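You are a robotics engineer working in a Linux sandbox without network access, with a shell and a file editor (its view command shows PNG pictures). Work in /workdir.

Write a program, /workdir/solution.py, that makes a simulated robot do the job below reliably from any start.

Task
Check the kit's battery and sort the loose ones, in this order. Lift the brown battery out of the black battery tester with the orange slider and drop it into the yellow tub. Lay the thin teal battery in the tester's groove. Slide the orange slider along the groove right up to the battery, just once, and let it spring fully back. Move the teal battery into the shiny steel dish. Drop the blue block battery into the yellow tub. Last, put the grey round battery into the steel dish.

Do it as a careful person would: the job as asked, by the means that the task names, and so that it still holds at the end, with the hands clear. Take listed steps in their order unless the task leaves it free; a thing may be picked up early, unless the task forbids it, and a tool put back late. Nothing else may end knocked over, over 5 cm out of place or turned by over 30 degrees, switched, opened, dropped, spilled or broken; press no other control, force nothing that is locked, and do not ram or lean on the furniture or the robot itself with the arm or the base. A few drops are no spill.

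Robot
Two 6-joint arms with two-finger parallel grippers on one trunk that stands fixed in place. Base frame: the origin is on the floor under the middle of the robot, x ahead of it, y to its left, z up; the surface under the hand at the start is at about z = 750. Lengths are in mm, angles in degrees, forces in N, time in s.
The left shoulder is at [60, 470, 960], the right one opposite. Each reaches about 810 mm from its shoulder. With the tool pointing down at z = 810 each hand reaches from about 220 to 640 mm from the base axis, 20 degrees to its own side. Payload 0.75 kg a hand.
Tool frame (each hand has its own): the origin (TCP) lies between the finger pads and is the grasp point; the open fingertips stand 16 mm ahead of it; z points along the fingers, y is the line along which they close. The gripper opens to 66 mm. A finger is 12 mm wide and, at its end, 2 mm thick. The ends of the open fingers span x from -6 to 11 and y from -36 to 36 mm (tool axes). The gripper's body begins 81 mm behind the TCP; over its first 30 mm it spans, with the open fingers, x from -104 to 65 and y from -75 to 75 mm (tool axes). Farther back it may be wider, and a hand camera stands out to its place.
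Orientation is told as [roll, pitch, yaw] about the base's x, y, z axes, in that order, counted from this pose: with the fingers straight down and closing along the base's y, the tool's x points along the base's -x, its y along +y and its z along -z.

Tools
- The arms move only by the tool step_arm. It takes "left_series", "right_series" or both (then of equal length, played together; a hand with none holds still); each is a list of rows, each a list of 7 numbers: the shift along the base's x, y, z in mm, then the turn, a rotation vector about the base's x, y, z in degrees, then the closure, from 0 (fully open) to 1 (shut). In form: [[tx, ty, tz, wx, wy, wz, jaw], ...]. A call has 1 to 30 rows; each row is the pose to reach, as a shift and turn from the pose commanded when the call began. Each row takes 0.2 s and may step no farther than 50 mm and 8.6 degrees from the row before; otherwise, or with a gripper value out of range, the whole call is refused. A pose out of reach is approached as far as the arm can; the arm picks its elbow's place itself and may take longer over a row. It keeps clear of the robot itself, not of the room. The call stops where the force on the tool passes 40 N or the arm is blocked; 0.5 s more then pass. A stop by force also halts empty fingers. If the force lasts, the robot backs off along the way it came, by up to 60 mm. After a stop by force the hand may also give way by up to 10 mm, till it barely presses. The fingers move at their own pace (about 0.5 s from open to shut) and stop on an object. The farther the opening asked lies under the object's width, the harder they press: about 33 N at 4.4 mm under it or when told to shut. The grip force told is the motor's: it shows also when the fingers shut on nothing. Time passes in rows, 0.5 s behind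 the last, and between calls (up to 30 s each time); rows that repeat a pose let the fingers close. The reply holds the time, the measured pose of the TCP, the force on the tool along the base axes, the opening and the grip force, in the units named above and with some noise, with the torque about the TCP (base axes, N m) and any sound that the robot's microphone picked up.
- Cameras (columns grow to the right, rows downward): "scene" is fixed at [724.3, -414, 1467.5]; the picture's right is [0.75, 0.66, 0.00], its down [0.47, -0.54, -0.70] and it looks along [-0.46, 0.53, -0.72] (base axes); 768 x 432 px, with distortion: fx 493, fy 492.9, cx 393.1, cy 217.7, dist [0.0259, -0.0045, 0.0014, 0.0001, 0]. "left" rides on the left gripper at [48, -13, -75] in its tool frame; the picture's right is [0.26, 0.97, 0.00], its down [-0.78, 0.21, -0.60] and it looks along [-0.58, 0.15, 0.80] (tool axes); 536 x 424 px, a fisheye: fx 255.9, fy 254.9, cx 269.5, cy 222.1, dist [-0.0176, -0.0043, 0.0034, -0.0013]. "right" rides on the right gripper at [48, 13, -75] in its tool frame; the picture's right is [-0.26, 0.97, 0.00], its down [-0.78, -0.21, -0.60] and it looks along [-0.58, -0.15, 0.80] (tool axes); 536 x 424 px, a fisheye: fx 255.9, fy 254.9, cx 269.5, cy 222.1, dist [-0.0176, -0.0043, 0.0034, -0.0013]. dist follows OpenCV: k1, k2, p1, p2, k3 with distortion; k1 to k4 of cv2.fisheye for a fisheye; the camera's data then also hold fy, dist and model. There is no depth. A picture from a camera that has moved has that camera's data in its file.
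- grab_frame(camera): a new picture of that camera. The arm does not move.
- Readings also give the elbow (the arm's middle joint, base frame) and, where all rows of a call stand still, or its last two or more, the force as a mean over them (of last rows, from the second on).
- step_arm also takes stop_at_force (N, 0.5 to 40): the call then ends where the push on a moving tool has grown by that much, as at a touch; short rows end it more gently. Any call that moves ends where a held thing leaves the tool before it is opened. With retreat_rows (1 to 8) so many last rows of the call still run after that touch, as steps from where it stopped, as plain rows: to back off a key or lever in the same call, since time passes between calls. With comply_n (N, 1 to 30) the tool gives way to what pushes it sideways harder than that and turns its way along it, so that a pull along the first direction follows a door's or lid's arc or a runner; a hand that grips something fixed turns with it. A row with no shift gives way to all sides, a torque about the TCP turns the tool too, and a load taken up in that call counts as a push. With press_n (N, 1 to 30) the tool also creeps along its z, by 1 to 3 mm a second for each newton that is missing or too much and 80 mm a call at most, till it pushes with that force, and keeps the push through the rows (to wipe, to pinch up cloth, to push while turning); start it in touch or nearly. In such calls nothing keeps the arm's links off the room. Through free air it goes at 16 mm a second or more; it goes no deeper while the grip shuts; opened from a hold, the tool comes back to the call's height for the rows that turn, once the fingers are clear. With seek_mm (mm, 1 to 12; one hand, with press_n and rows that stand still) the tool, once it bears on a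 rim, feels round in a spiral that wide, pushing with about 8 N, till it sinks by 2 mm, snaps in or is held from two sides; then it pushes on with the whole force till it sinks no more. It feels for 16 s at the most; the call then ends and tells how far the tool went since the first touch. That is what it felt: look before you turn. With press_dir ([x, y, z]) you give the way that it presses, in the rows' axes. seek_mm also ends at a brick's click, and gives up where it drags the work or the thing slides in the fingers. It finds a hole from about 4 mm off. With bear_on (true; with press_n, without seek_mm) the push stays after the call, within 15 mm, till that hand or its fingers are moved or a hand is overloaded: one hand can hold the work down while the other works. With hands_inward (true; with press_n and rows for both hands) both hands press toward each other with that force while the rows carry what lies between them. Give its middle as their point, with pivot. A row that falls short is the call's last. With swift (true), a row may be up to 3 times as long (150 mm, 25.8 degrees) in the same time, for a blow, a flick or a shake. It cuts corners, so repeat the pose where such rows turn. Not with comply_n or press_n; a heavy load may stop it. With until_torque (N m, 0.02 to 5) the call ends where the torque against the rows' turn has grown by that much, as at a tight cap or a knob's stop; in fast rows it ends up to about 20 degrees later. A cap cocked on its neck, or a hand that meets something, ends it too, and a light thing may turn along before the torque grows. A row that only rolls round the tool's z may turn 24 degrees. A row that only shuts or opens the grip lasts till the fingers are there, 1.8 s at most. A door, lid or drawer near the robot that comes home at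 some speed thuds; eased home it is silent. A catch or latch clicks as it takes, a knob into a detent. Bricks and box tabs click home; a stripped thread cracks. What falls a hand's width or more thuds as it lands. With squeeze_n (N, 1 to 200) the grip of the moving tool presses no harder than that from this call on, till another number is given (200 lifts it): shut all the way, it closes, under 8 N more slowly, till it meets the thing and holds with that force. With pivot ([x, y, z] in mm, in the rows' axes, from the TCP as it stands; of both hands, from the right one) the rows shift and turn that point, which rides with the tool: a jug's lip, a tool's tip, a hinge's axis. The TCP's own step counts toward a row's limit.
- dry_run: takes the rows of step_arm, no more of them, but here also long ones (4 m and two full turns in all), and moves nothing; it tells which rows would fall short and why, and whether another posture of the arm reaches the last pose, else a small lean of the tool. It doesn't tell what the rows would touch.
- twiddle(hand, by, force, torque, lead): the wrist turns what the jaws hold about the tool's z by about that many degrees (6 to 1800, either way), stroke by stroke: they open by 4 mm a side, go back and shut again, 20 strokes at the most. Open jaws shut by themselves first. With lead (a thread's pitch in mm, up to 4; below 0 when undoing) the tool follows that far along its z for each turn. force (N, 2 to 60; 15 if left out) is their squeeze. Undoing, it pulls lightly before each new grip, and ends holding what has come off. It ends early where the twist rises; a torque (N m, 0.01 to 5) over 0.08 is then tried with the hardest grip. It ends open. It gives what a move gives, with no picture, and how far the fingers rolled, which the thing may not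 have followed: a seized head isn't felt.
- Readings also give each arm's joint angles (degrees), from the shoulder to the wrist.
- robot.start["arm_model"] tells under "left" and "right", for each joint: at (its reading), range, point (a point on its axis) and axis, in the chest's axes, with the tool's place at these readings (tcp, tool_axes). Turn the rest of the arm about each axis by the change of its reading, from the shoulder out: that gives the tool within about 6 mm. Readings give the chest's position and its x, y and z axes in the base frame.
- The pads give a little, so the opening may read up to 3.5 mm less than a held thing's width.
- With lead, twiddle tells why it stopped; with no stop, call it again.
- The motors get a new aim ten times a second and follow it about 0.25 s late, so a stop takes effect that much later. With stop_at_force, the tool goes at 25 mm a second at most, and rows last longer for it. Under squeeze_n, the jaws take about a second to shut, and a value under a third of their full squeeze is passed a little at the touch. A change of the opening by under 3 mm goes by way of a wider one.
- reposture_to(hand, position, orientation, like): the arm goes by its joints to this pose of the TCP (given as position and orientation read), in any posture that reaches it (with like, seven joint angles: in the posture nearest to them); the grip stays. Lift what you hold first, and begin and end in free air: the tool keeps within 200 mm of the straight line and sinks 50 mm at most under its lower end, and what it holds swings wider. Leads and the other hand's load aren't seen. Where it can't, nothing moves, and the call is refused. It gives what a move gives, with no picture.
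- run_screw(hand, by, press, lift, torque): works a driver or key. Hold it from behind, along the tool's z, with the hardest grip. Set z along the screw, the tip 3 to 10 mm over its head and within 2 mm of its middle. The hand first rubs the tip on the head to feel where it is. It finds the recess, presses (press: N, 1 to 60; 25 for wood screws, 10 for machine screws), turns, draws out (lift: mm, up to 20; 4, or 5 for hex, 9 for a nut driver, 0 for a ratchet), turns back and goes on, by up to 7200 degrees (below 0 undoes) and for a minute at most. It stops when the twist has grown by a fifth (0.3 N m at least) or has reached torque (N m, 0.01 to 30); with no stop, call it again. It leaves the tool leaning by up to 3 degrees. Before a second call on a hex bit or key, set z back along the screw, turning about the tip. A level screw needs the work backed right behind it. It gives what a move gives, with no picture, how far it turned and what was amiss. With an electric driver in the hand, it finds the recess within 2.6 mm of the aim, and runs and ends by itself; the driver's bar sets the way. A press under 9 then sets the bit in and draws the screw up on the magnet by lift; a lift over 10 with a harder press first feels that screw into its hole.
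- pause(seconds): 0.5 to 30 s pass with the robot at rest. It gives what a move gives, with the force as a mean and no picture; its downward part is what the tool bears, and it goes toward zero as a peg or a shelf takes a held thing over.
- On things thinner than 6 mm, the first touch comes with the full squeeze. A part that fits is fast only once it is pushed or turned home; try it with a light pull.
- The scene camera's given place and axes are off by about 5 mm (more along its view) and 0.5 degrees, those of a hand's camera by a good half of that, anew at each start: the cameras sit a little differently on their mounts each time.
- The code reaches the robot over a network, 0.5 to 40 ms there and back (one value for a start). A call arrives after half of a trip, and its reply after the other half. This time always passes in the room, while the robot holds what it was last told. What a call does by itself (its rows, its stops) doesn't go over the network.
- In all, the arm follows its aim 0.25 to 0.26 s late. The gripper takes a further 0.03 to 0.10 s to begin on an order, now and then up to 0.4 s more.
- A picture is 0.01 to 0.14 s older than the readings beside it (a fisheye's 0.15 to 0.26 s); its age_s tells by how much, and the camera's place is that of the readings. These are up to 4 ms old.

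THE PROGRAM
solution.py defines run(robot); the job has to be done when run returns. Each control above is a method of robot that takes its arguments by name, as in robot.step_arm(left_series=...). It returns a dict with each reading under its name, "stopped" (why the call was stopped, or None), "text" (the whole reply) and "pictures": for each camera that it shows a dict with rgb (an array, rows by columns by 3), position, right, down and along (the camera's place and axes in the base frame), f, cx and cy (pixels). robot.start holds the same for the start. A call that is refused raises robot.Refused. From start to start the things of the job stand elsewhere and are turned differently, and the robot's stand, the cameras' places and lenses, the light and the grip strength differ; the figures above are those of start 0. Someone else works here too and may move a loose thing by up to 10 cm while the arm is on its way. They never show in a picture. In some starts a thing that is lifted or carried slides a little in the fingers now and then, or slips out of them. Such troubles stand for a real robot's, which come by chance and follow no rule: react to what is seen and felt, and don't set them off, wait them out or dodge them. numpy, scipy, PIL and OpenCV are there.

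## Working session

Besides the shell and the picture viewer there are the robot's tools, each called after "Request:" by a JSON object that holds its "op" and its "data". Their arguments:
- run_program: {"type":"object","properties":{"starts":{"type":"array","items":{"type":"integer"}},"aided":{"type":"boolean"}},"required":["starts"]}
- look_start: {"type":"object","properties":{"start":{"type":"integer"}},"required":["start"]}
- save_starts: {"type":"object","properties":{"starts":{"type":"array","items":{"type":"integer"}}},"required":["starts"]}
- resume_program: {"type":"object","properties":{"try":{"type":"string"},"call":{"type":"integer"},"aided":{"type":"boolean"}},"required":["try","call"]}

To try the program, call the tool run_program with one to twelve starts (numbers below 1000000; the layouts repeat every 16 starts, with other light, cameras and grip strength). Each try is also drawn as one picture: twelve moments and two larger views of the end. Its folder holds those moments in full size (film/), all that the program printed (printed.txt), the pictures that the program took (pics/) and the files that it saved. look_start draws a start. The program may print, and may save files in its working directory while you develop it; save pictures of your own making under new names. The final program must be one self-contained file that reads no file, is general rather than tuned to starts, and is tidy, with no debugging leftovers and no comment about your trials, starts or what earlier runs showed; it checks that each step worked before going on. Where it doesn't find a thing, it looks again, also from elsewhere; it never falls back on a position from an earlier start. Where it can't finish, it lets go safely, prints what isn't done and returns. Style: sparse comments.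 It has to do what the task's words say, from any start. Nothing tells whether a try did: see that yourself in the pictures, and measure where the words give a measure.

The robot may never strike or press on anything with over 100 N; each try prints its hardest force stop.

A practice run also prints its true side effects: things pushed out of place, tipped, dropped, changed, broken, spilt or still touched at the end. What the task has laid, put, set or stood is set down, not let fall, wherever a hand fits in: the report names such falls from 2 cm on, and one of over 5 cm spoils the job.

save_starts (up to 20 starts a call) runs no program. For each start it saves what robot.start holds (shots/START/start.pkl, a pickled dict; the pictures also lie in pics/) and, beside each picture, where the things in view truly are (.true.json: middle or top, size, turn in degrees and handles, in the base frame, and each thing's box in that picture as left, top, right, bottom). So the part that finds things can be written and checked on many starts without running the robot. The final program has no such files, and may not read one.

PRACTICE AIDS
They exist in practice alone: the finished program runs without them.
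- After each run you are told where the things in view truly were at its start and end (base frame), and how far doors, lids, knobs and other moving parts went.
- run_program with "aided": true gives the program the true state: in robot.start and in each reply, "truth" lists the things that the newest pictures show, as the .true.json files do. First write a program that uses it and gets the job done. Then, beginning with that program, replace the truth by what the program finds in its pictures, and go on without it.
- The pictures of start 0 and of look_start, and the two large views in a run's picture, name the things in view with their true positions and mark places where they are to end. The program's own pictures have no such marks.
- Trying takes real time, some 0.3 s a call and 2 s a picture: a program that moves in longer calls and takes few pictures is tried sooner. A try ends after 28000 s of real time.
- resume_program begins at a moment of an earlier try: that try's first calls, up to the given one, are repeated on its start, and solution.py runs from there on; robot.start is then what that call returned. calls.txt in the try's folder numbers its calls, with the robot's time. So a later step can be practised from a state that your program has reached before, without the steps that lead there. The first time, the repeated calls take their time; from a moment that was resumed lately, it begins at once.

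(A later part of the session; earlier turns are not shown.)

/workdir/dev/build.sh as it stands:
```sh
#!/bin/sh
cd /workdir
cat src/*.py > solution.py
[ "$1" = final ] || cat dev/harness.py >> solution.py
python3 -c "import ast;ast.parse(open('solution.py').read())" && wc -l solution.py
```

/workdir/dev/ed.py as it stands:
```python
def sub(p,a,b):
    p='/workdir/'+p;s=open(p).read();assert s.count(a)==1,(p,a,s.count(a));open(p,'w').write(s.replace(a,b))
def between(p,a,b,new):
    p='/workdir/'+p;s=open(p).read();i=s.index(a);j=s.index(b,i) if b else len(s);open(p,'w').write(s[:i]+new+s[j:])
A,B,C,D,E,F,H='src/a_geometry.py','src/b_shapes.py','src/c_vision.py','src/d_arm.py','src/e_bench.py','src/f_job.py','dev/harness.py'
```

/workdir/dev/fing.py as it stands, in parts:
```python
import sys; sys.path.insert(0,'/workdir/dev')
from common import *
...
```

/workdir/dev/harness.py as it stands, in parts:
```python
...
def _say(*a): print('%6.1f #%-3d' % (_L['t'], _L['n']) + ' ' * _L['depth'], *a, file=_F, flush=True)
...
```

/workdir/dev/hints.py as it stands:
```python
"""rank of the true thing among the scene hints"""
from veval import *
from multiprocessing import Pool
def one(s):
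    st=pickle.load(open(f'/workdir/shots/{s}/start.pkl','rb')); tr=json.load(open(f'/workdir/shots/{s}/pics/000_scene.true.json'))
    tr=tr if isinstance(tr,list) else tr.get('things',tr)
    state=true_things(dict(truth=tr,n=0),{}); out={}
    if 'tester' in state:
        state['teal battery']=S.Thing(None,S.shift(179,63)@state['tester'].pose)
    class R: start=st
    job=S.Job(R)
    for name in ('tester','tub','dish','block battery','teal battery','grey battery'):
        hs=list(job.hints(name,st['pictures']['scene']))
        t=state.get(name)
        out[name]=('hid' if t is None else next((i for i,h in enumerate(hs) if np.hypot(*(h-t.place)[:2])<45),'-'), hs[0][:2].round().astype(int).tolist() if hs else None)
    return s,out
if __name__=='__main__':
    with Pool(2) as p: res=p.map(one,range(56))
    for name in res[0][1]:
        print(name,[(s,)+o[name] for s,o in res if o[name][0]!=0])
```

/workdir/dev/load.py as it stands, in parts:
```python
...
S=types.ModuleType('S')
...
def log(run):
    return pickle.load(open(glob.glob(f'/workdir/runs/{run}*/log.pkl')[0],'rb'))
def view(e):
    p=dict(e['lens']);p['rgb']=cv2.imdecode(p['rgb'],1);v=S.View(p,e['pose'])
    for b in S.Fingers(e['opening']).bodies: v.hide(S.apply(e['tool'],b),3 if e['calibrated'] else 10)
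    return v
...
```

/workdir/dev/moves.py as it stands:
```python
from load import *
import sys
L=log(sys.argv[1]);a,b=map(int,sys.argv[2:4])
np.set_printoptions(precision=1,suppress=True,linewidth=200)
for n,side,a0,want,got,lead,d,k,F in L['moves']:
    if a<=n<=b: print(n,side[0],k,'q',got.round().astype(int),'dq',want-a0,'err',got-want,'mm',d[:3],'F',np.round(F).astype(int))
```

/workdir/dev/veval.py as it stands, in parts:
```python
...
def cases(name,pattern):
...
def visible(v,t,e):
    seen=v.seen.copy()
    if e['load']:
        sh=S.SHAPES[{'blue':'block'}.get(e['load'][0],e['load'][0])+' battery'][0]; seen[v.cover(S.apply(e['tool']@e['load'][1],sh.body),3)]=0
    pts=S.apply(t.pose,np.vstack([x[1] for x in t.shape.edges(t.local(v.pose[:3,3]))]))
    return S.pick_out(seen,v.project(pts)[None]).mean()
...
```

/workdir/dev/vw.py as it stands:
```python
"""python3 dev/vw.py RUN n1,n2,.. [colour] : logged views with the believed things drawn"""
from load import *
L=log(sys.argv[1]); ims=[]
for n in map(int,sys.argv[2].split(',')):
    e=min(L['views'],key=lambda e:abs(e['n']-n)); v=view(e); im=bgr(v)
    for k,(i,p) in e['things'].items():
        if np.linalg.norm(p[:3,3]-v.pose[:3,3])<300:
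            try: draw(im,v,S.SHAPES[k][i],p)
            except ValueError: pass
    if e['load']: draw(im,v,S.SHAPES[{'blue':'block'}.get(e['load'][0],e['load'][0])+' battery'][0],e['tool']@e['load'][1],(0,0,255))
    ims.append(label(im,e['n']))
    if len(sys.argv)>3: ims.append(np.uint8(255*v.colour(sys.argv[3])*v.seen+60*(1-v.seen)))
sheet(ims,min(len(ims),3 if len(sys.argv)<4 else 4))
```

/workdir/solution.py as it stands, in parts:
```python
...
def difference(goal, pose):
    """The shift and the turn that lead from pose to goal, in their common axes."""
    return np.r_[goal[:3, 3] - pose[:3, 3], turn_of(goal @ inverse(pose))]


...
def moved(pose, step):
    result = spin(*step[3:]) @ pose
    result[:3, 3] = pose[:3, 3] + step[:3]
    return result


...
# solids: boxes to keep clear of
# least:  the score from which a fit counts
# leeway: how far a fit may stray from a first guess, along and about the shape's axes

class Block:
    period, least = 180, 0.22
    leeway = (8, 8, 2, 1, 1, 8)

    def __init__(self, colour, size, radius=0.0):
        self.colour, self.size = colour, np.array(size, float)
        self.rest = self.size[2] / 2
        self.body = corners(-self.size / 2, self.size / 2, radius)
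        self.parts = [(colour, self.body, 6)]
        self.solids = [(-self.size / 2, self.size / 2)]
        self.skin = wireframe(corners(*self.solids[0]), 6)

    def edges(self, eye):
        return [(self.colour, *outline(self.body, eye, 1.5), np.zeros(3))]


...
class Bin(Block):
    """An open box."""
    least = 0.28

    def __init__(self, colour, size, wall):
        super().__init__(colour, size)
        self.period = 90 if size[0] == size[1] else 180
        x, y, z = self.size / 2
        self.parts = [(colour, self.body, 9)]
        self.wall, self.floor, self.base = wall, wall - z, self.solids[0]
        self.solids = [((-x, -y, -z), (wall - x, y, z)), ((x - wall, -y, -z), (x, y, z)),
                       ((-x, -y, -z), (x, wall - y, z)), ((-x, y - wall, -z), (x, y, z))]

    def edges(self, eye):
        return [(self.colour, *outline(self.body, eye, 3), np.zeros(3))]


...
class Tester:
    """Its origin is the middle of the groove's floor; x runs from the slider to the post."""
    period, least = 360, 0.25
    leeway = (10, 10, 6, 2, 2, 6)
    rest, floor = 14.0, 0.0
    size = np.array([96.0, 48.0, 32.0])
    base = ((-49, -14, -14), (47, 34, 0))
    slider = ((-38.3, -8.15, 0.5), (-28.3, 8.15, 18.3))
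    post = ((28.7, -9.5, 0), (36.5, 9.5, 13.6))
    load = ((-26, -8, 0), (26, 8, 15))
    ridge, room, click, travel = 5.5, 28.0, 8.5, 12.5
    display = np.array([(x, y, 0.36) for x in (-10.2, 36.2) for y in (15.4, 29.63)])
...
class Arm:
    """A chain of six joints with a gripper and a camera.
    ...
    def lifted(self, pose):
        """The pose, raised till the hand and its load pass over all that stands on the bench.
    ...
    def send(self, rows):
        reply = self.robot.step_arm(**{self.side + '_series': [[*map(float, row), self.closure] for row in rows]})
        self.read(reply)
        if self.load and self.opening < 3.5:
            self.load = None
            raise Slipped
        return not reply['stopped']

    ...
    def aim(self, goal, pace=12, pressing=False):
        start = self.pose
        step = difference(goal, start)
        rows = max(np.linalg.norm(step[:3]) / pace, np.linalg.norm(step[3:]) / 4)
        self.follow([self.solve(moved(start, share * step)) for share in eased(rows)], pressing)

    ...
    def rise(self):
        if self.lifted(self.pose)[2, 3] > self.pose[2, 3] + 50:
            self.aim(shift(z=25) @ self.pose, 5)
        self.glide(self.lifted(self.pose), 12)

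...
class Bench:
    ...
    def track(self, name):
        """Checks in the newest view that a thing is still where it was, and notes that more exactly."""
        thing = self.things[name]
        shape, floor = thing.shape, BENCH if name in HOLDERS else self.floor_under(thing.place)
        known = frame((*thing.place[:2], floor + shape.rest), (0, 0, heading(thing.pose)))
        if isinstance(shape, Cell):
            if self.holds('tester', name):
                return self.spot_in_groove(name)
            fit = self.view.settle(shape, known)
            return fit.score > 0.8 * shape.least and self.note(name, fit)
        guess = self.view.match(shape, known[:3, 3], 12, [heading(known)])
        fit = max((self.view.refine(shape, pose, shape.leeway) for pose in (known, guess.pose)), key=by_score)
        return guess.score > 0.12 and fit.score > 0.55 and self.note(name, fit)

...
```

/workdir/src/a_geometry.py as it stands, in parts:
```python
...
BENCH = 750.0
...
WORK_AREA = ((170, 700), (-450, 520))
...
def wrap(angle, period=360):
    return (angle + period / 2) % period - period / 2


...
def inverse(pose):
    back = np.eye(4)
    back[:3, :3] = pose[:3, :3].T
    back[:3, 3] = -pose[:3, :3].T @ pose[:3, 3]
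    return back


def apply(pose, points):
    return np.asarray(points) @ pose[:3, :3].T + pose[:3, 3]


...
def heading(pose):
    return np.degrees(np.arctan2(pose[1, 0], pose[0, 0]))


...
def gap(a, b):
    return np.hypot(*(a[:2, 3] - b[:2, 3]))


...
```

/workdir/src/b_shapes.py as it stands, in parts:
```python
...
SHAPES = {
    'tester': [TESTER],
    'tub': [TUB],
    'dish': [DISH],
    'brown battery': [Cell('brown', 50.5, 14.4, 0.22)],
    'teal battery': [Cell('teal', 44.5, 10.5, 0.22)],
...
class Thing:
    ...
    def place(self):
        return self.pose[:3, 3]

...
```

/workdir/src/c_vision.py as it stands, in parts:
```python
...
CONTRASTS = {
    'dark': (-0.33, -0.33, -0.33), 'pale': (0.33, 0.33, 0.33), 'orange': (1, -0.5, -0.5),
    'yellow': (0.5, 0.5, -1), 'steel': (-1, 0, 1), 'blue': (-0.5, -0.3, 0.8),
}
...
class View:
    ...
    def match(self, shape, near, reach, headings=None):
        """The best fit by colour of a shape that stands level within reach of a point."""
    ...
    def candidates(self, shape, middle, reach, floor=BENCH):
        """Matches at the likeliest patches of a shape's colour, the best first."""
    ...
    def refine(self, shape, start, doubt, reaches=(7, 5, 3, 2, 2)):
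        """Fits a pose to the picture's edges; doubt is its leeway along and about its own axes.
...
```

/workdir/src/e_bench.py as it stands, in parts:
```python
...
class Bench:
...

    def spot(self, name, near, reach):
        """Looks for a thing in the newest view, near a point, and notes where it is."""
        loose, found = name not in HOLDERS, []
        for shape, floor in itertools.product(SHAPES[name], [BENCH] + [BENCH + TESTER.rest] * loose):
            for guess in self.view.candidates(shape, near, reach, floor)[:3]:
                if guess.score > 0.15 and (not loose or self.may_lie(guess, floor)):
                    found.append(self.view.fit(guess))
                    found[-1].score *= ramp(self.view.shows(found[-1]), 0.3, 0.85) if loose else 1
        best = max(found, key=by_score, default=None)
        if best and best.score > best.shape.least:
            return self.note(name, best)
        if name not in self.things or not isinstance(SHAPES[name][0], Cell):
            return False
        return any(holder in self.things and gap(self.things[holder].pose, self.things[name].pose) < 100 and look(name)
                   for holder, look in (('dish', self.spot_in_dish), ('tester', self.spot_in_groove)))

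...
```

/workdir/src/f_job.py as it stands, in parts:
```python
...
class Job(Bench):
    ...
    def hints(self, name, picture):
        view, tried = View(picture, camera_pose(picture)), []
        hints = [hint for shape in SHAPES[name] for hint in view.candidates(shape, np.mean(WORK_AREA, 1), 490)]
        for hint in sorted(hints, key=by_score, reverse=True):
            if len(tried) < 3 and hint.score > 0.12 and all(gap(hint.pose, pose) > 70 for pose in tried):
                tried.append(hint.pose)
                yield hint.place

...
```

```bash
cd /workdir; cat > /tmp/e.py <<'EOF'
import sys; sys.path.insert(0,'/workdir/dev')
from ed import *
sub(E,'''    def spot(self, name, near, reach):''','''    def shapes(self, name, place):
        """The shapes that a thing may show; it is sought fallen over only near to where it was."""
        near = name in self.things and np.hypot(*(self.things[name].place - place)[:2]) < 200
        return SHAPES[name] if near else SHAPES[name][:1]

    def spot(self, name, near, reach):''')
sub(E,"itertools.product(SHAPES[name], [BENCH]","itertools.product(self.shapes(name, near), [BENCH]")
sub(F,"hints = [hint for shape in SHAPES[name] for hint in view.candidates(shape, np.mean(WORK_AREA, 1), 490)]",
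"""hints = [hint for shape in SHAPES[name] for hint in view.candidates(shape, np.mean(WORK_AREA, 1), 490)
                 if shape in self.shapes(name, hint.place)]""")
sub(F,"np.mean(WORK_AREA, 1), 490)\n","np.mean(WORK_AREA, 1), 490)\n")
EOF
python3 /tmp/e.py; OMP_NUM_THREADS=1 timeout 570 python3 dev/sweep.py block;  OMP_NUM_THREADS=1 timeout 570 python3 dev/hints.py | grep block
```

```text
block pos [[0.77], [0.47, 0.42, 0.31, 0.59, 0.73], [0.43, 0.34, 0.09], [0.86, 0.43]] 
   neg ['0.35 [705 474]', '0.34 [704 468]', '0.33 [708 355]', '0.33 [658 453]', '0.28 [706 355]', '0.25 [653 454]', '0.20 [661 516]']
block battery [(30, 1, [636, 456])]
```

```bash
cd /workdir; cat > /tmp/e.py <<'EOF'
import sys; sys.path.insert(0,'/workdir/dev')
from ed import *
between(E,'    def shapes(self, name, place):','    def spot(self, name','''    def plausible(self, name, guess):
        """Only near to where a thing was is it sought fallen over or at the edge of the hands' reach."""
        if name in self.things and gap(self.things[name].pose, guess.pose) < 200:
            return True
        return guess.shape is SHAPES[name][0] and np.hypot(*guess.place[:2]) < EASY_REACH

''')
sub(E,"itertools.product(self.shapes(name, near), [BENCH]","itertools.product(SHAPES[name], [BENCH]")
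sub(E,"if guess.score > 0.15 and (not loose","if guess.score > 0.15 and self.plausible(name, guess) and (not loose")
sub(F,"if shape in self.shapes(name, hint.place)]","if self.plausible(name, hint)]")
sub(A,"STAND = ","EASY_REACH = 680.0\nSTAND = ")
EOF
python3 /tmp/e.py; OMP_NUM_THREADS=1 timeout 570 python3 dev/sweep.py block,grey,brown;  OMP_NUM_THREADS=1 timeout 570 python3 dev/hints.py
```

```text
block pos [[0.77], [0.47, 0.42, 0.31, 0.59, 0.73], [0.43, 0.34, 0.09], [0.86, 0.43]] 
   neg ['0.05 [594 265]']
grey pos [[0.5, 0.47, 0.42, 0.54], [0.41, 0.41, 0.53, 0.49, 0.54], [0.5, 0.53, 0.54], [0.54, 0.13]] 
   neg ['0.24 [570 277]', '0.20 [564 -39]', '0.18 [645 113]', '0.17 [604 177]', '0.17 [186 105]', '0.16 [348  66]', '0.15 [ 182 -187]']
brown pos [[0.14, 0.36], [0.18, 0.16, 0.23, 0.31], [0.15, 0.4, 0.09, 0.3], [0.27, 0.34, 0.18, 0.4]] 
   neg ['0.18 [362  94]', '0.14 [640 -76]', '0.13 [688 -23]', '0.12 [647 -81]', '0.12 [668 -45]', '0.12 [673 -40]', '0.11 [ 657 -110]']
tester []
tub []
dish []
block battery []
teal battery []
grey battery []
```

```bash
cd /workdir; python3 dev/holder.py block '014*,015*,018*,020_start1[0134],020_start8'
```

```text
weak 014s1 149 0.53 0.65 vis 1.00 d191
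weak 014s1 154 0.37 0.62 vis 1.00 d123
weak 015s0 135 0.76 0.67 vis 1.00 d118
weak 015s6 25 0.55 0.69 vis 1.00 d209
weak 015s6 129 0.39 0.70 vis 1.00 d128
weak 018s10 43 0.21 1.00 vis 0.47 d254
weak 018s11 130 0.32 0.65 vis 1.00 d117
weak 018s11 133 0.39 0.59 vis 1.00 d111
weak 018s12 104 0.17 1.00 vis 0.47 d227
weak 020s10 44 0.22 1.00 vis 0.48 d253
weak 020s11 127 0.44 0.65 vis 0.81 d117
weak 020s13 127 0.57 0.60 vis 1.00 d127
weak 020s13 130 0.55 0.59 vis 1.00 d129
weak 020s14 29 0.44 0.68 vis 1.00 d189
pos [[0.17 0.22 0.32 0.53 0.6 ]
 [0.59 0.6  0.65 0.89 0.97]
 [0.47 0.47 0.48 0.9  1.  ]]
neg 232 [[0.   0.22 0.34 0.44 0.47]
 [0.   0.34 0.45 0.62 0.66]
 [1.   1.   1.   1.   1.  ]]
```

```bash
cd /workdir; cat > dev/blk.py <<'EOF'
from veval import *
C=[]
for r,e,state,dist,ang in cases('block battery','014*,015*,018*,020_start1[0134],020_start8'):
    v=view(e); t=state['block battery']
    if visible(v,t,e)>0.8 and t.place[2]>770: C.append((v,t,dist,v.match(t.shape,np.r_[t.place[:2],750+t.shape.rest],14)))
print(len(C))
for con in [(-0.5,-0.3,0.8),(-0.75,-0.45,1.2),(-0.8,-0.4,1.0),(-0.9,-0.5,1.0),(-1.0,-0.5,1.0),(-1.2,0,1.0),(-1.2,-0.2,1.3)]:
    S.CONTRASTS['blue']=con; E=[]
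    for v,t,dist,g in C:
        f=v.refine(t.shape,g.pose,t.shape.leeway)
        E.append((dist,S.wrap(S.heading(f.pose)-S.heading(t.pose),180),f.place[2]-750-t.shape.rest,g.score,f.score))
    E=np.array(E); n=E[:,0]<140
    print(con,'yaw rms %.1f max %.0f z %.1f sd %.1f'%(np.sqrt((E[:,1]**2).mean()),np.abs(E[:,1]).max(),E[:,2].mean(),E[:,2].std()),'edge near %.2f %.2f far %.2f %.2f'%(E[n,4].min(),E[n,4].mean(),E[~n,4].min(),E[~n,4].mean()))
EOF
python3 dev/blk.py
```

```text
72
(-0.5, -0.3, 0.8) yaw rms 2.8 max 10 z 0.3 sd 1.1 edge near 0.59 0.79 far 0.63 0.93
(-0.75, -0.45, 1.2) yaw rms 3.1 max 10 z 0.4 sd 1.0 edge near 0.55 0.83 far 0.68 0.94
(-0.8, -0.4, 1.0) yaw rms 3.0 max 10 z 0.4 sd 1.2 edge near 0.55 0.83 far 0.65 0.95
(-0.9, -0.5, 1.0) yaw rms 2.8 max 9 z 0.5 sd 1.3 edge near 0.57 0.82 far 0.64 0.95
(-1.0, -0.5, 1.0) yaw rms 2.8 max 9 z 0.5 sd 1.3 edge near 0.57 0.82 far 0.67 0.95
(-1.2, 0, 1.0) yaw rms 3.2 max 9 z 0.3 sd 1.1 edge near 0.55 0.81 far 0.62 0.94
(-1.2, -0.2, 1.3) yaw rms 3.1 max 10 z 0.3 sd 1.1 edge near 0.55 0.83 far 0.67 0.95
```

```bash
cd /workdir; cat > /tmp/e.py <<'EOF'
import sys; sys.path.insert(0,'/workdir/dev')
from ed import *
sub(B,"# least:  the score from which a fit counts\n","# least:  the score from which a find counts\n# crisp:  the share of the outline that has to be found again to follow the thing\n")
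sub(B,"    period, least = 180, 0.22\n","    period, least, crisp = 180, 0.22, 0.42\n")
sub(B,"    least = 0.28\n","    least, crisp = 0.28, 0.55\n")
sub(B,"    period, least = 360, 0.25\n","    period, least, crisp = 360, 0.25, 0.55\n")
sub(E,"fit.score > 0.55 and","fit.score > shape.crisp and")
EOF
python3 /tmp/e.py; cat >> dev/harness.py <<'EOF'
_DROP = {}   # colour -> (first carry only) share of the way at which the hand is opened
def _inject():
    tr = Arm.travel
    def travel(self, goal, tolerance=14):
        c = self.load and self.load.shape.colour
        if c in _DROP and gap(goal, self.pose) > 60:
            share = _DROP.pop(c); _say('INJECT drop', c)
            self.rise(); self.aim(self.lifted(moved(self.pose, share * difference(goal, self.pose))))
            keep, self.closure = self.closure, 0.6
            load, self.load = self.load, None
            self.send(np.zeros((2, 6))); self.closure, self.load = keep, load
        tr(self, goal, tolerance)
    Arm.travel = travel
_inject()
EOF
dev/build.sh; echo "_DROP.update(brown=0.4, blue=0.2, teal=0.5, grey=0.45)" >> solution.py
```

```text
1548 solution.py
```

Request:
{"op": "run_program", "data": {"starts": [15,24,35], "aided": true}}

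```text
start 15: the program ran to its end; ended at 329 s after 203 calls; force stops 0; side effects: none; picture: runs/022_start15/film.png
truly, at the start (base frame, mm): double-a battery middle [370.0, 111.0, 771.0], turned -90.0 degrees; spent battery tub middle [345.0, -80.0, 785.0], turned -90.0 degrees; triple-a battery middle [549.0, 174.0, 755.0], turned -90.0 degrees; tester groove top [370.0, 111.0, 764.0], turned -90.0 degrees; tester slider middle [370.0, 78.0, 773.0], slid to -0.0 (shut 0.0, open 14.0); steel parts dish middle [492.0, 45.0, 758.0], turned 82.0 degrees; block battery middle [272.0, 208.0, 774.0], turned -95.0 degrees; rechargeable battery middle [373.0, 228.0, 757.0], turned -63.0 degrees; double-a battery middle [325.0, -80.0, 760.0], turned -82.0 degrees; triple-a battery middle [368.0, -74.0, 758.0], turned -86.0 degrees; triple-a battery middle [348.0, -83.0, 758.0], turned -99.0 degrees; battery tester middle [360.0, 110.0, 764.0], turned -90.0 degrees; drilled plywood offcut middle [465.0, -162.0, 754.0], turned -8.0 degrees; red holder lead middle [476.0, 236.0, 751.0]; test jig middle [595.0, -95.0, 764.0], turned -94.0 degrees; sprung jaw middle [601.0, -124.0, 767.0], slid to -0.0 (shut 0.0, open 3.0)
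truly, at the end (base frame, mm): double-a battery middle [322.0, -23.0, 757.0], turned 174.0 degrees; spent battery tub middle [345.0, -80.0, 785.0], turned -90.0 degrees; triple-a battery middle [495.0, 64.0, 757.0], turned -37.0 degrees; tester groove top [383.0, 110.0, 764.0], turned -92.0 degrees; tester slider middle [382.0, 77.0, 773.0], slid to -0.0 (shut 0.0, open 14.0); steel parts dish middle [496.0, 45.0, 758.0], turned 82.0 degrees; block battery middle [289.0, 149.0, 774.0], turned -89.0 degrees; rechargeable battery middle [483.0, 25.0, 759.0], turned -68.0 degrees; microfibre cloth middle [292.0, -482.0, 753.0], its own corners [[189.0, -375.0, 753.0], [183.0, -579.0, 753.0], [389.0, -586.0, 753.0], [395.0, -381.0, 754.0]], 100% lying open; sponge middle [480.0, -410.0, 766.0]; red motor lead middle [502.0, 341.0, 751.0]; black motor lead middle [501.0, 335.0, 751.0]; large pulley middle [515.0, 306.0, 751.0], turned -103.0 degrees; drive belt middle [520.0, 306.0, 751.0]; round motor middle [546.0, 333.0, 756.0], turned -90.0 degrees; black panel lead middle [586.0, 455.0, 751.0]
truly, parts that move: tester slider slides from 0 (shut) to 14 (open) mm: -0 at the start, -0 to 12.7 on the way, -0 at the end; sprung jaw slides from 0 (shut) to 3 (open) mm: -0 at the start, -0 to -0 on the way, -0 at the end; connector lever seven turns from 0 (shut) to 16 (open) degrees: -0 at the start, -0 to -0 on the way, -0 at the end; connector lever five turns from 0 (shut) to 16 (open) degrees: -0 at the start, -0 to -0 on the way, -0 at the end; round motor shaft turns from 0 (shut) to 360 (open) degrees: -0 at the start, -0 to -0 on the way, -0 at the end; connector lever eight turns from 0 (shut) to 16 (open) degrees: -0 at the start, -0 to -0 on the way, -0 at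 the end; dynamo crank turns from 0 (shut) to 360 (open) degrees: 0 at the start, 0 to 0 on the way, 0 at the end; holder first spring slides from 0 (shut) to 9 (open) mm: -0 at the start, -0 to -0 on the way, -0 at the end

start 24: the program ran to its end; ended at 447 s after 262 calls; force stops 0; side effects: none; picture: runs/022_start24/film.png
truly, at the start (base frame, mm): double-a battery middle [420.0, 111.0, 771.0], turned -90.0 degrees; spent battery tub middle [395.0, -80.0, 785.0], turned -90.0 degrees; triple-a battery middle [599.0, 174.0, 755.0], turned -90.0 degrees; tester groove top [420.0, 111.0, 764.0], turned -90.0 degrees; tester slider middle [420.0, 78.0, 773.0], slid to -0.0 (shut 0.0, open 14.0); steel parts dish middle [587.0, 49.0, 758.0], turned -153.0 degrees; block battery middle [307.0, 224.0, 774.0], turned 73.0 degrees; rechargeable battery middle [406.0, 366.0, 757.0], turned 12.0 degrees; double-a battery middle [375.0, -80.0, 760.0], turned -82.0 degrees; triple-a battery middle [398.0, -83.0, 758.0], turned -99.0 degrees; triple-a battery middle [418.0, -74.0, 758.0], turned -86.0 degrees; battery tester middle [410.0, 110.0, 764.0], turned -90.0 degrees; drilled plywood offcut middle [515.0, -162.0, 754.0], turned -8.0 degrees; red motor lead middle [552.0, 341.0, 751.0]; black motor lead middle [551.0, 335.0, 751.0]; large pulley middle [565.0, 306.0, 751.0], turned -103.0 degrees
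truly, at the end (base frame, mm): double-a battery middle [407.0, 25.0, 757.0], turned -80.0 degrees; spent battery tub middle [395.0, -83.0, 785.0], turned -88.0 degrees; triple-a battery middle [565.0, 48.0, 757.0], turned -63.0 degrees; tester groove top [429.0, 106.0, 764.0], turned -88.0 degrees; tester slider middle [430.0, 73.0, 773.0], slid to -0.0 (shut 0.0, open 14.0); steel parts dish middle [584.0, 46.0, 758.0], turned -153.0 degrees; block battery middle [391.0, -80.0, 770.0], turned 53.0 degrees; rechargeable battery middle [609.0, 54.0, 759.0], turned 118.0 degrees; microfibre cloth middle [342.0, -482.0, 753.0], its own corners [[239.0, -375.0, 753.0], [233.0, -579.0, 753.0], [439.0, -586.0, 753.0], [445.0, -381.0, 754.0]], 100% lying open; sponge middle [530.0, -410.0, 766.0]; dynamo crank middle [507.0, 737.0, 818.0], turned to 0.0 degrees (shut 0.0, open 360.0); black motor lead middle [551.0, 335.0, 751.0]; large pulley middle [565.0, 306.0, 751.0], turned -103.0 degrees; drive belt middle [570.0, 306.0, 751.0]; round motor middle [596.0, 333.0, 756.0], turned -90.0 degrees; propeller middle [639.0, 621.0, 810.0], turned -82.0 degrees
truly, parts that move: tester slider slides from 0 (shut) to 14 (open) mm: -0 at the start, -0 to 12.7 on the way, -0 at the end; connector lever seven turns from 0 (shut) to 16 (open) degrees: -0 at the start, -0 to -0 on the way, -0 at the end; connector lever five turns from 0 (shut) to 16 (open) degrees: -0 at the start, -0 to -0 on the way, -0 at the end; dynamo crank turns from 0 (shut) to 360 (open) degrees: 0 at the start, 0 to 0 on the way, 0 at the end; sprung jaw slides from 0 (shut) to 3 (open) mm: -0 at the start, -0 to -0 on the way, -0 at the end; connector lever six turns from 0 (shut) to 16 (open) degrees: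 -0 at the start, -0 to -0 on the way, -0 at the end; connector lever eight turns from 0 (shut) to 16 (open) degrees: -0 at the start, -0 to -0 on the way, -0 at the end; holder second spring slides from 0 (shut) to 9 (open) mm: -0 at the start, -0 to -0 on the way, -0 at the end

start 35: the program ran to its end; ended at 417 s after 231 calls; force stops 0; side effects: none; picture: runs/022_start35/film.png
truly, at the start (base frame, mm): double-a battery middle [370.0, 61.0, 771.0], turned -90.0 degrees; spent battery tub middle [345.0, -130.0, 785.0], turned -90.0 degrees; triple-a battery middle [549.0, 124.0, 755.0], turned -90.0 degrees; tester groove top [370.0, 61.0, 764.0], turned -90.0 degrees; tester slider middle [370.0, 28.0, 773.0], slid to -0.0 (shut 0.0, open 14.0); steel parts dish middle [559.0, 8.0, 758.0], turned -116.0 degrees; block battery middle [309.0, 138.0, 774.0], turned -127.0 degrees; rechargeable battery middle [382.0, 299.0, 757.0], turned -98.0 degrees; double-a battery middle [325.0, -130.0, 760.0], turned -82.0 degrees; triple-a battery middle [348.0, -133.0, 758.0], turned -99.0 degrees; triple-a battery middle [368.0, -124.0, 758.0], turned -86.0 degrees; battery tester middle [360.0, 60.0, 764.0], turned -90.0 degrees; red holder lead middle [476.0, 186.0, 751.0]; drilled plywood offcut middle [465.0, -212.0, 754.0], turned -8.0 degrees; black holder lead middle [505.0, 164.0, 751.0]; large pulley middle [515.0, 256.0, 751.0], turned -103.0 degrees
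truly, at the end (base frame, mm): double-a battery middle [362.0, -16.0, 757.0], turned -93.0 degrees; spent battery tub middle [345.0, -130.0, 785.0], turned -90.0 degrees; triple-a battery middle [559.0, 26.0, 757.0], turned -27.0 degrees; tester groove top [380.0, 60.0, 764.0], turned -95.0 degrees; tester slider middle [377.0, 27.0, 773.0], slid to -0.0 (shut 0.0, open 14.0); steel parts dish middle [561.0, 6.0, 758.0], turned -116.0 degrees; block battery middle [293.0, 87.0, 759.0], turned 77.0 degrees; rechargeable battery middle [330.0, 154.0, 757.0], turned -92.0 degrees; microfibre cloth middle [292.0, -532.0, 753.0], its own corners [[189.0, -425.0, 753.0], [183.0, -629.0, 753.0], [389.0, -636.0, 753.0], [395.0, -431.0, 754.0]], 100% lying open; sponge middle [480.0, -460.0, 766.0]; dynamo crank middle [457.0, 687.0, 818.0], turned to 0.0 degrees (shut 0.0, open 360.0); propeller middle [589.0, 571.0, 810.0], turned -82.0 degrees; red motor lead middle [501.0, 291.0, 751.0]; black motor lead middle [501.0, 285.0, 751.0]; hand dynamo middle [460.0, 720.0, 773.0], turned -95.0 degrees; fan switch middle [613.0, 477.0, 776.0], turned to -14.0 degrees (shut -14.0, open 14.0)
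truly, parts that move: tester slider slides from 0 (shut) to 14 (open) mm: -0 at the start, -0 to 12.7 on the way, -0 at the end; connector lever five turns from 0 (shut) to 16 (open) degrees: -0 at the start, -0 to -0 on the way, -0 at the end; connector lever seven turns from 0 (shut) to 16 (open) degrees: -0 at the start, -0 to -0 on the way, -0 at the end; dynamo crank turns from 0 (shut) to 360 (open) degrees: 0 at the start, 0 to 0 on the way, 0 at the end; fan switch turns from -14 (shut) to 14 (open) degrees: -14 at the start, -14 to -14 on the way, -14 at the end; holder second spring slides from 0 (shut) to 9 (open) mm: -0 at the start, -0 to -0 on the way, -0 at the end; connector lever eight turns from 0 (shut) to 16 (open) degrees: -0 at the start, -0 to -0 on the way, -0 at the end; sprung jaw slides from 0 (shut) to 3 (open) mm: -0 at the start, -0 to -0 on the way, -0 at the end
Stopped: the grey battery cannot be set down. Not done: put the grey battery into the dish.
```

```bash
cd /workdir; for s in 15 24 35; do echo == $s; grep -A14 INJECT runs/022_start$s/trace.txt | grep -v 'track tester' | cut -c1-135 | sed 's/  */ /g' | head -60; done | grep -E '==|INJECT|spot|has_arr|search|< put|STOP' | head -90
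```

```text
== 15
 85.0 #43 INJECT drop brown
 90.2 #46 > has_arrived brown battery tub
 91.7 #48 spot brown battery = False [0.2s]
 91.7 #48 < has_arrived = True 
 91.7 #48 > search teal battery None
 95.6 #50 spot teal battery = True <[541. 172. 755.2] [91. 0. -0.]>0.47 err [-8. -2. 0.2] 1 [0.7s]
 95.6 #50 < search = True 
 115.2 #63 INJECT drop teal
 120.6 #66 > has_arrived teal battery tester
 122.1 #68 spot teal battery = True <[456.1 142.7 755.2] [-89. 0. -0.]>0.58 err [-8.9 -1.3 0.2] 0 [0.7s]
 122.1 #68 < has_arrived = False 
 229.4 #147 INJECT drop blue
 234.9 #150 > has_arrived block battery tub
 236.4 #152 spot block battery = False [2.5s]
 236.4 #152 < has_arrived = True 
 236.4 #152 > search grey battery None
 242.8 #154 spot grey battery = True <[363. 226.6 757.2] [118. 0. -0.]>0.48 err [-10. -1.4 0.2] 0 [1.8s]
 242.8 #154 < search = True 
 262.1 #166 INJECT drop grey
 268.4 #169 > has_arrived grey battery dish
 269.9 #171 spot_in_dish grey battery = False [0.8s]
 269.9 #171 spot grey battery = False [2.1s]
 269.9 #171 > search grey battery
 273.6 #173 spot_in_dish grey battery = False [0.8s]
 273.6 #173 spot grey battery = False [2.1s]
 284.6 #177 spot grey battery = True <[416.8 133.9 757.2] [-65. 0. -0.]>0.49 err [-9.2 -2.1 0.2] 0 [2.1s]
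 284.6 #177 < search = True 
== 24
 87.4 #45 INJECT drop brown
 93.1 #48 > has_arrived brown battery tub
 94.6 #50 spot brown battery = False [0.5s]
 94.6 #50 < has_arrived = True 
 94.6 #50 > search teal battery None
 98.8 #52 spot teal battery = True <[599.2 173. 755.2] [90. 0. -0.]>0.56 err [ 0.2 -1. 0.2] 0 [1.0s]
 98.8 #52 < search = True 
 117.6 #64 INJECT drop teal
 122.8 #67 > has_arrived teal battery tester
 124.4 #69 spot teal battery = True <[505.5 146.2 755.2] [90. 0. -0.]>0.60 err [ 0.5 -2.8 0.2] -1 [0.4s]
 124.4 #69 < has_arrived = False 
 237.1 #150 INJECT drop blue
 243.3 #153 > has_arrived block battery tub
 244.8 #155 spot block battery = True <[351.7 -15.9 766.1] [-89. 0. -0.]>0.54 err [ 0.7 -3.9 3.1] -26 [3.0s]
 244.8 #155 < has_arrived = False 
 331.9 #204 INJECT drop grey
 340.7 #207 > has_arrived grey battery dish
 342.2 #209 spot grey battery = False [1.4s]
 342.2 #209 > search grey battery
 345.6 #211 spot grey battery = False [1.9s]
 355.3 #215 spot grey battery = True <[319.9 236.3 757.2] [-73. 0. -0.]>0.49 err [-2.1 -1.7 0.2] 0 [1.3s]
 355.3 #215 < search = True 
 355.3 #215 < has_arrived = False 
== 35
 91.4 #44 INJECT drop brown
 96.6 #47 > has_arrived brown battery tub
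 98.1 #49 spot brown battery = False [0.5s]
 98.1 #49 < has_arrived = True 
 98.1 #49 > search teal battery None
 108.9 #53 spot teal battery = True <[549.5 123.5 755.2] [90. 0. -0.]>0.60 err [ 0.5 -0.5 0.2] 0 [1.4s]
 108.9 #53 < search = True 
 127.5 #65 INJECT drop teal
 132.4 #68 > has_arrived teal battery tester
 133.9 #70 spot teal battery = True <[467. 95.2 755.2] [90. 0. -0.]>0.64 err [-1. -0.8 0.2] 0 [0.6s]
 133.9 #70 < has_arrived = False 
 246.9 #148 INJECT drop blue
 254.6 #151 > has_arrived block battery tub
 256.1 #153 spot block battery = False [1.7s]
 256.1 #153 < has_arrived = True 
 256.1 #153 > search grey battery None
 263.6 #156 spot grey battery = True <[379.3 299.1 757.2] [82. 0. -0.]>0.52 err [-2.7 0.1 0.2] 0 [0.9s]
 263.6 #156 < search = True 
 288.2 #168 INJECT drop grey
 296.4 #171 > has_arrived grey battery dish
 297.9 #173 spot grey battery = False [1.2s]
 297.9 #173 > search grey battery
 301.0 #175 spot grey battery = False [1.7s]
 312.1 #179 spot grey battery = True <[346. 146. 757.2] [85. 0. -0.]>0.49 err [-2. -2. 0.2] 0 [1.2s]
 312.1 #179 < search = True 
 312.1 #179 < has_arrived = False 
```

```bash
cd /workdir; grep -h -B1 -A3 STOPPED runs/014_start1/trace.txt | cut -c1-200 | head; tail -42 runs/022_start35/trace.txt | cut -c1-150| sed 's/  */ /g'
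```

```text
 200.0 #117   < search = True  
 204.3 #118   STOPPED stopped in row 13 (left hand): the held thing left the tool; the commanded pose is now the measured one [-6.9, 10.2, -2.8]
 204.3 #118   TEXT heard: thud
 204.3 #118  > has_arrived teal battery dish
 205.8 #120     track dish = True <[454.2 -79.3 758.6] [105.   0.  -0.]>0.78 err [-3.8 -0.3  0.6] -0 [0.0s]
 288.2 #167 < pick = True 
 288.2 #167 > put grey battery ((0 dish) (6 relay))
 288.2 #168 INJECT drop grey
 294.1 #170 TEXT heard: thud
 296.4 #171 > has_arrived grey battery dish
 297.9 #173 spot grey battery = False [1.2s]
 297.9 #173 > search grey battery
 301.0 #175 spot grey battery = False [1.7s]
 312.1 #179 spot grey battery = True <[346. 146. 757.2] [85. 0. -0.]>0.49 err [-2. -2. 0.2] 0 [1.2s]
 312.1 #179 < search = True 
 312.1 #179 < has_arrived = False 
 312.1 #179 > pick grey battery ((0 dish) (6 relay))
 312.1 #179 plan_pick grey battery = (left <[345.8 143.4 766.5] [-95. 0. -0.]>) [2.8s]
 318.8 #181 track grey battery = True <[345.3 146.1 757.2] [85. 0. -0.]>0.50 err [-2.7 -1.9 0.2] 0 [0.0s]
 318.8 #181 track tester = True <[378.5 58.5 764.4] [86. 0. -0.]>0.95 err [-1.5 -1.5 0.4] 1 [0.0s]
 318.8 #181 plan_pick grey battery = (left <[345. 143.5 766.5] [-95. 0. -0.]>) [2.7s]
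 318.8 #181 hover grey battery = <[345. 143.5 766.5] [-95. 0. -0.]> [5.6s]
 326.4 #185 track grey battery = True <[345.8 146. 757.2] [85. 0. -0.]>0.53 err [-2.2 -2. 0.2] 0 [0.1s]
 326.4 #185 close_in grey battery = <[345.5 143.4 766.5] [-95. 0. -0.]> [0.1s]
 329.7 #187 touch_down <[345.5 143.4 766.5] [-95. 0. -0.]> = 0.83 [ 0.6 -0.3 0.8 0.2 0.4 -0.3] [0.0s]
 331.0 #188 shut 12.9
 335.0 #190 < pick = True 
 335.0 #190 > put grey battery ((0 dish) (6 relay))
 338.1 #193 hover relay = <[300. -42.6 766.5] [-90. 0. -0.]> [1.1s]
 345.3 #195 touch_down <[300. -42.6 766.5] [-90. 0. -0.]> = 9.05 [ 2.5 -4.3 9. -0.7 -0. 0.1] [0.0s]
 352.6 #200 hover relay = <[281.6 -2.6 766.4] [-90. 10. -0.]> [1.2s]
 359.8 #202 touch_down <[281.6 -2.6 766.4] [-90. 10. -0.]> = 8.66 [ 2.1 -4.1 8.7 -0.8 -0.3 0.4] [0.0s]
 366.8 #207 track tester = True <[378.9 58.9 765.3] [86. 0. -0.]>0.99 err [-1.1 -1.1 1.3] 1 [0.1s]
 366.8 #207 hover relay = <[281.6 17.4 766.4] [-90. 10. -0.]> [1.0s]
 374.0 #209 touch_down <[281.6 17.4 766.4] [-90. 10. -0.]> = 8.96 [ 0.8 -3.8 9. -0.5 0. 0.4] [0.0s]
 380.2 #214 hover relay = <[281.6 -22.6 766.4] [-90. 10. -0.]> [0.8s]
 387.2 #216 touch_down <[281.6 -22.6 766.4] [-90. 10. -0.]> = 9.03 [ 2.5 -3. 9. -0.9 -0.2 0.2] [0.0s]
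 391.2 #219 SLID 2.0
 394.0 #221 hover relay = <[261.6 -4.6 766.4] [-90. 10. -0.]> [0.8s]
 400.9 #223 touch_down <[261.6 -4.6 766.4] [-90. 10. -0.]> = 8.99 [ 1.3 -3.4 9. -0.8 -0.3 0.1] [0.0s]
 404.9 #225 > withdraw
 404.9 #225 > put grey battery ((0 bench))
 408.7 #228 hover bench = <[300. 155.4 766.5] [-90. 0. -0.]> [1.0s]
 411.6 #229 STOPPED stopped in row 9 (left hand): the held thing left the tool; the commanded pose is now the measured one [2.8, -2.6, -5.7]
 411.6 #229 TEXT heard: thud
 417.4 #231 < withdraw = None 
 417.4 #231 end
```

```bash
cd /workdir; python3 dev/vw.py 022_start35 191,193,198; python3 dev/moves.py 022_start35 186 196; python3 - <<'EOF'
import sys; sys.path.insert(0,'/workdir/dev')
from load import *
np.set_printoptions(precision=1,suppress=True)
L=log('022_start35')
for e in L['views']:
    if e['n']>184 and e['load']:
        t=[x for x in e['truth'] if x['name'].startswith('recharge')]
        print(e['n'],e['opening'],e['load'][1][:3,3],[ (S.apply(S.inverse(e['tool']),x['centre']),x['tilt'],x['foot_top_z']) for x in t])
EOF
```

```text
186 l 3 q [-51  43  90   5  44  45] dq [ 0.5  3.2 -1.5 -1.2  0.   1.5] err [-0.  -0.4  0.4  0.  -0.3 -0.1] mm [-0.2  0.2  1.5] F [-9 10  3]
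187 l 6 q [-51  46  88   4  45  46] dq [ 0.5  3.1 -1.5 -1.4  0.1  1.4] err [ 0.1 -0.2 -0.4 -0.1  0.7  0.3] mm [ 0.6 -0.3  2.6] F [-9 10  7]
189 l 6 q [-50  43  87   4  50  46] dq [ 0.  -3.1 -0.3  0.   3.4 -0. ] err [-0.   0.2 -0.6  0.1  0.9 -0.3] mm [ 0.6 -0.3  1.1] F [-2  1 -9]
190 l 7 q [-50  34  82   4  63  46] dq [ 0.  -9.4 -4.6  0.  13.9 -0. ] err [ 0.   0.2 -0.3 -0.2 -0.1  0.3] mm [ 1.  -1.8  0.4] F [-1  1 -8]
192 l 7 q [-70  53  50  13  67  20] dq [-18.9  17.8 -31.    8.4   3.  -26.7] err [-0.2  1.3 -0.9  0.5  0.7  0. ] mm [-0.1 -0.3 -8. ] F [-7 23 -2]
194 l 18 q [-67  65  47   5  65  24] dq [ 2.6 13.8 -6.5 -7.7  0.2  4.5] err [ 0.  -1.7  3.3  0.2 -1.9 -0.3] mm [-1.7  5.6  0.3] F [-9 22  3]
195 l 7 q [-67  69  40   4  69  25] dq [ 0.3  4.7 -5.8 -1.3  2.9  1.1] err [ 0.1 -0.8 -1.  -0.1  0.8 -0. ] mm [ 2.5 -4.3 12.6] F [-10  24  12]
196 l 6 q [-67  68  38   4  73  25] dq [ 0.  -2.2 -0.7  0.   2.9 -0. ] err [ 0.   0.9 -1.4  0.   0.7  0.2] mm [ 1.  -1.8 -1.9] F [-1  4 -7]
191 12.2 [ 2.6 -0.   9.3] [(array([ 4.9,  2.6, 18.8]), 8, [859.0, 876.0])]
193 12.2 [ 2.6 -0.   9.3] [(array([ 5.5,  1.6, 18.3]), 20, [855.0, 876.0])]
198 12.2 [ 2.6 -0.   9.3] [(array([ 6. ,  1.5, 18.7]), 8, [859.0, 875.0])]
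200 12.2 [ 2.6 -0.   9.3] [(array([ 5.6,  1.7, 18.8]), 11, [865.0, 886.0])]
205 12.2 [ 2.6 -0.   9.3] [(array([ 6. ,  2.1, 18.1]), 2, [865.0, 879.0])]
207 12.2 [ 2.6 -0.   9.3] [(array([ 5.8,  1.7, 19.1]), 11, [866.0, 887.0])]
212 12.2 [ 2.6 -0.   9.3] [(array([ 5. ,  1.5, 18.2]), 2, [865.0, 880.0])]
214 12.2 [ 2.6 -0.   9.3] [(array([ 6.1,  2. , 18. ]), 11, [861.0, 882.0])]
219 12.2 [ 4.6 -0.   9.3] [(array([ 5.6,  1.7, 18.4]), 2, [865.0, 880.0])]
221 12.2 [ 4.6 -0.   9.3] [(array([ 5.3,  2.6, 18.7]), 11, [864.0, 886.0])]
226 12.2 [ 4.6 -0.   9.3] [(array([ 6.1,  1.4, 18.2]), 2, [864.0, 879.0])]
228 11.9 [ 4.6 -0.   9.3] [(array([ 5.7,  3.1, 19.2]), 20, [873.0, 894.0])]
```

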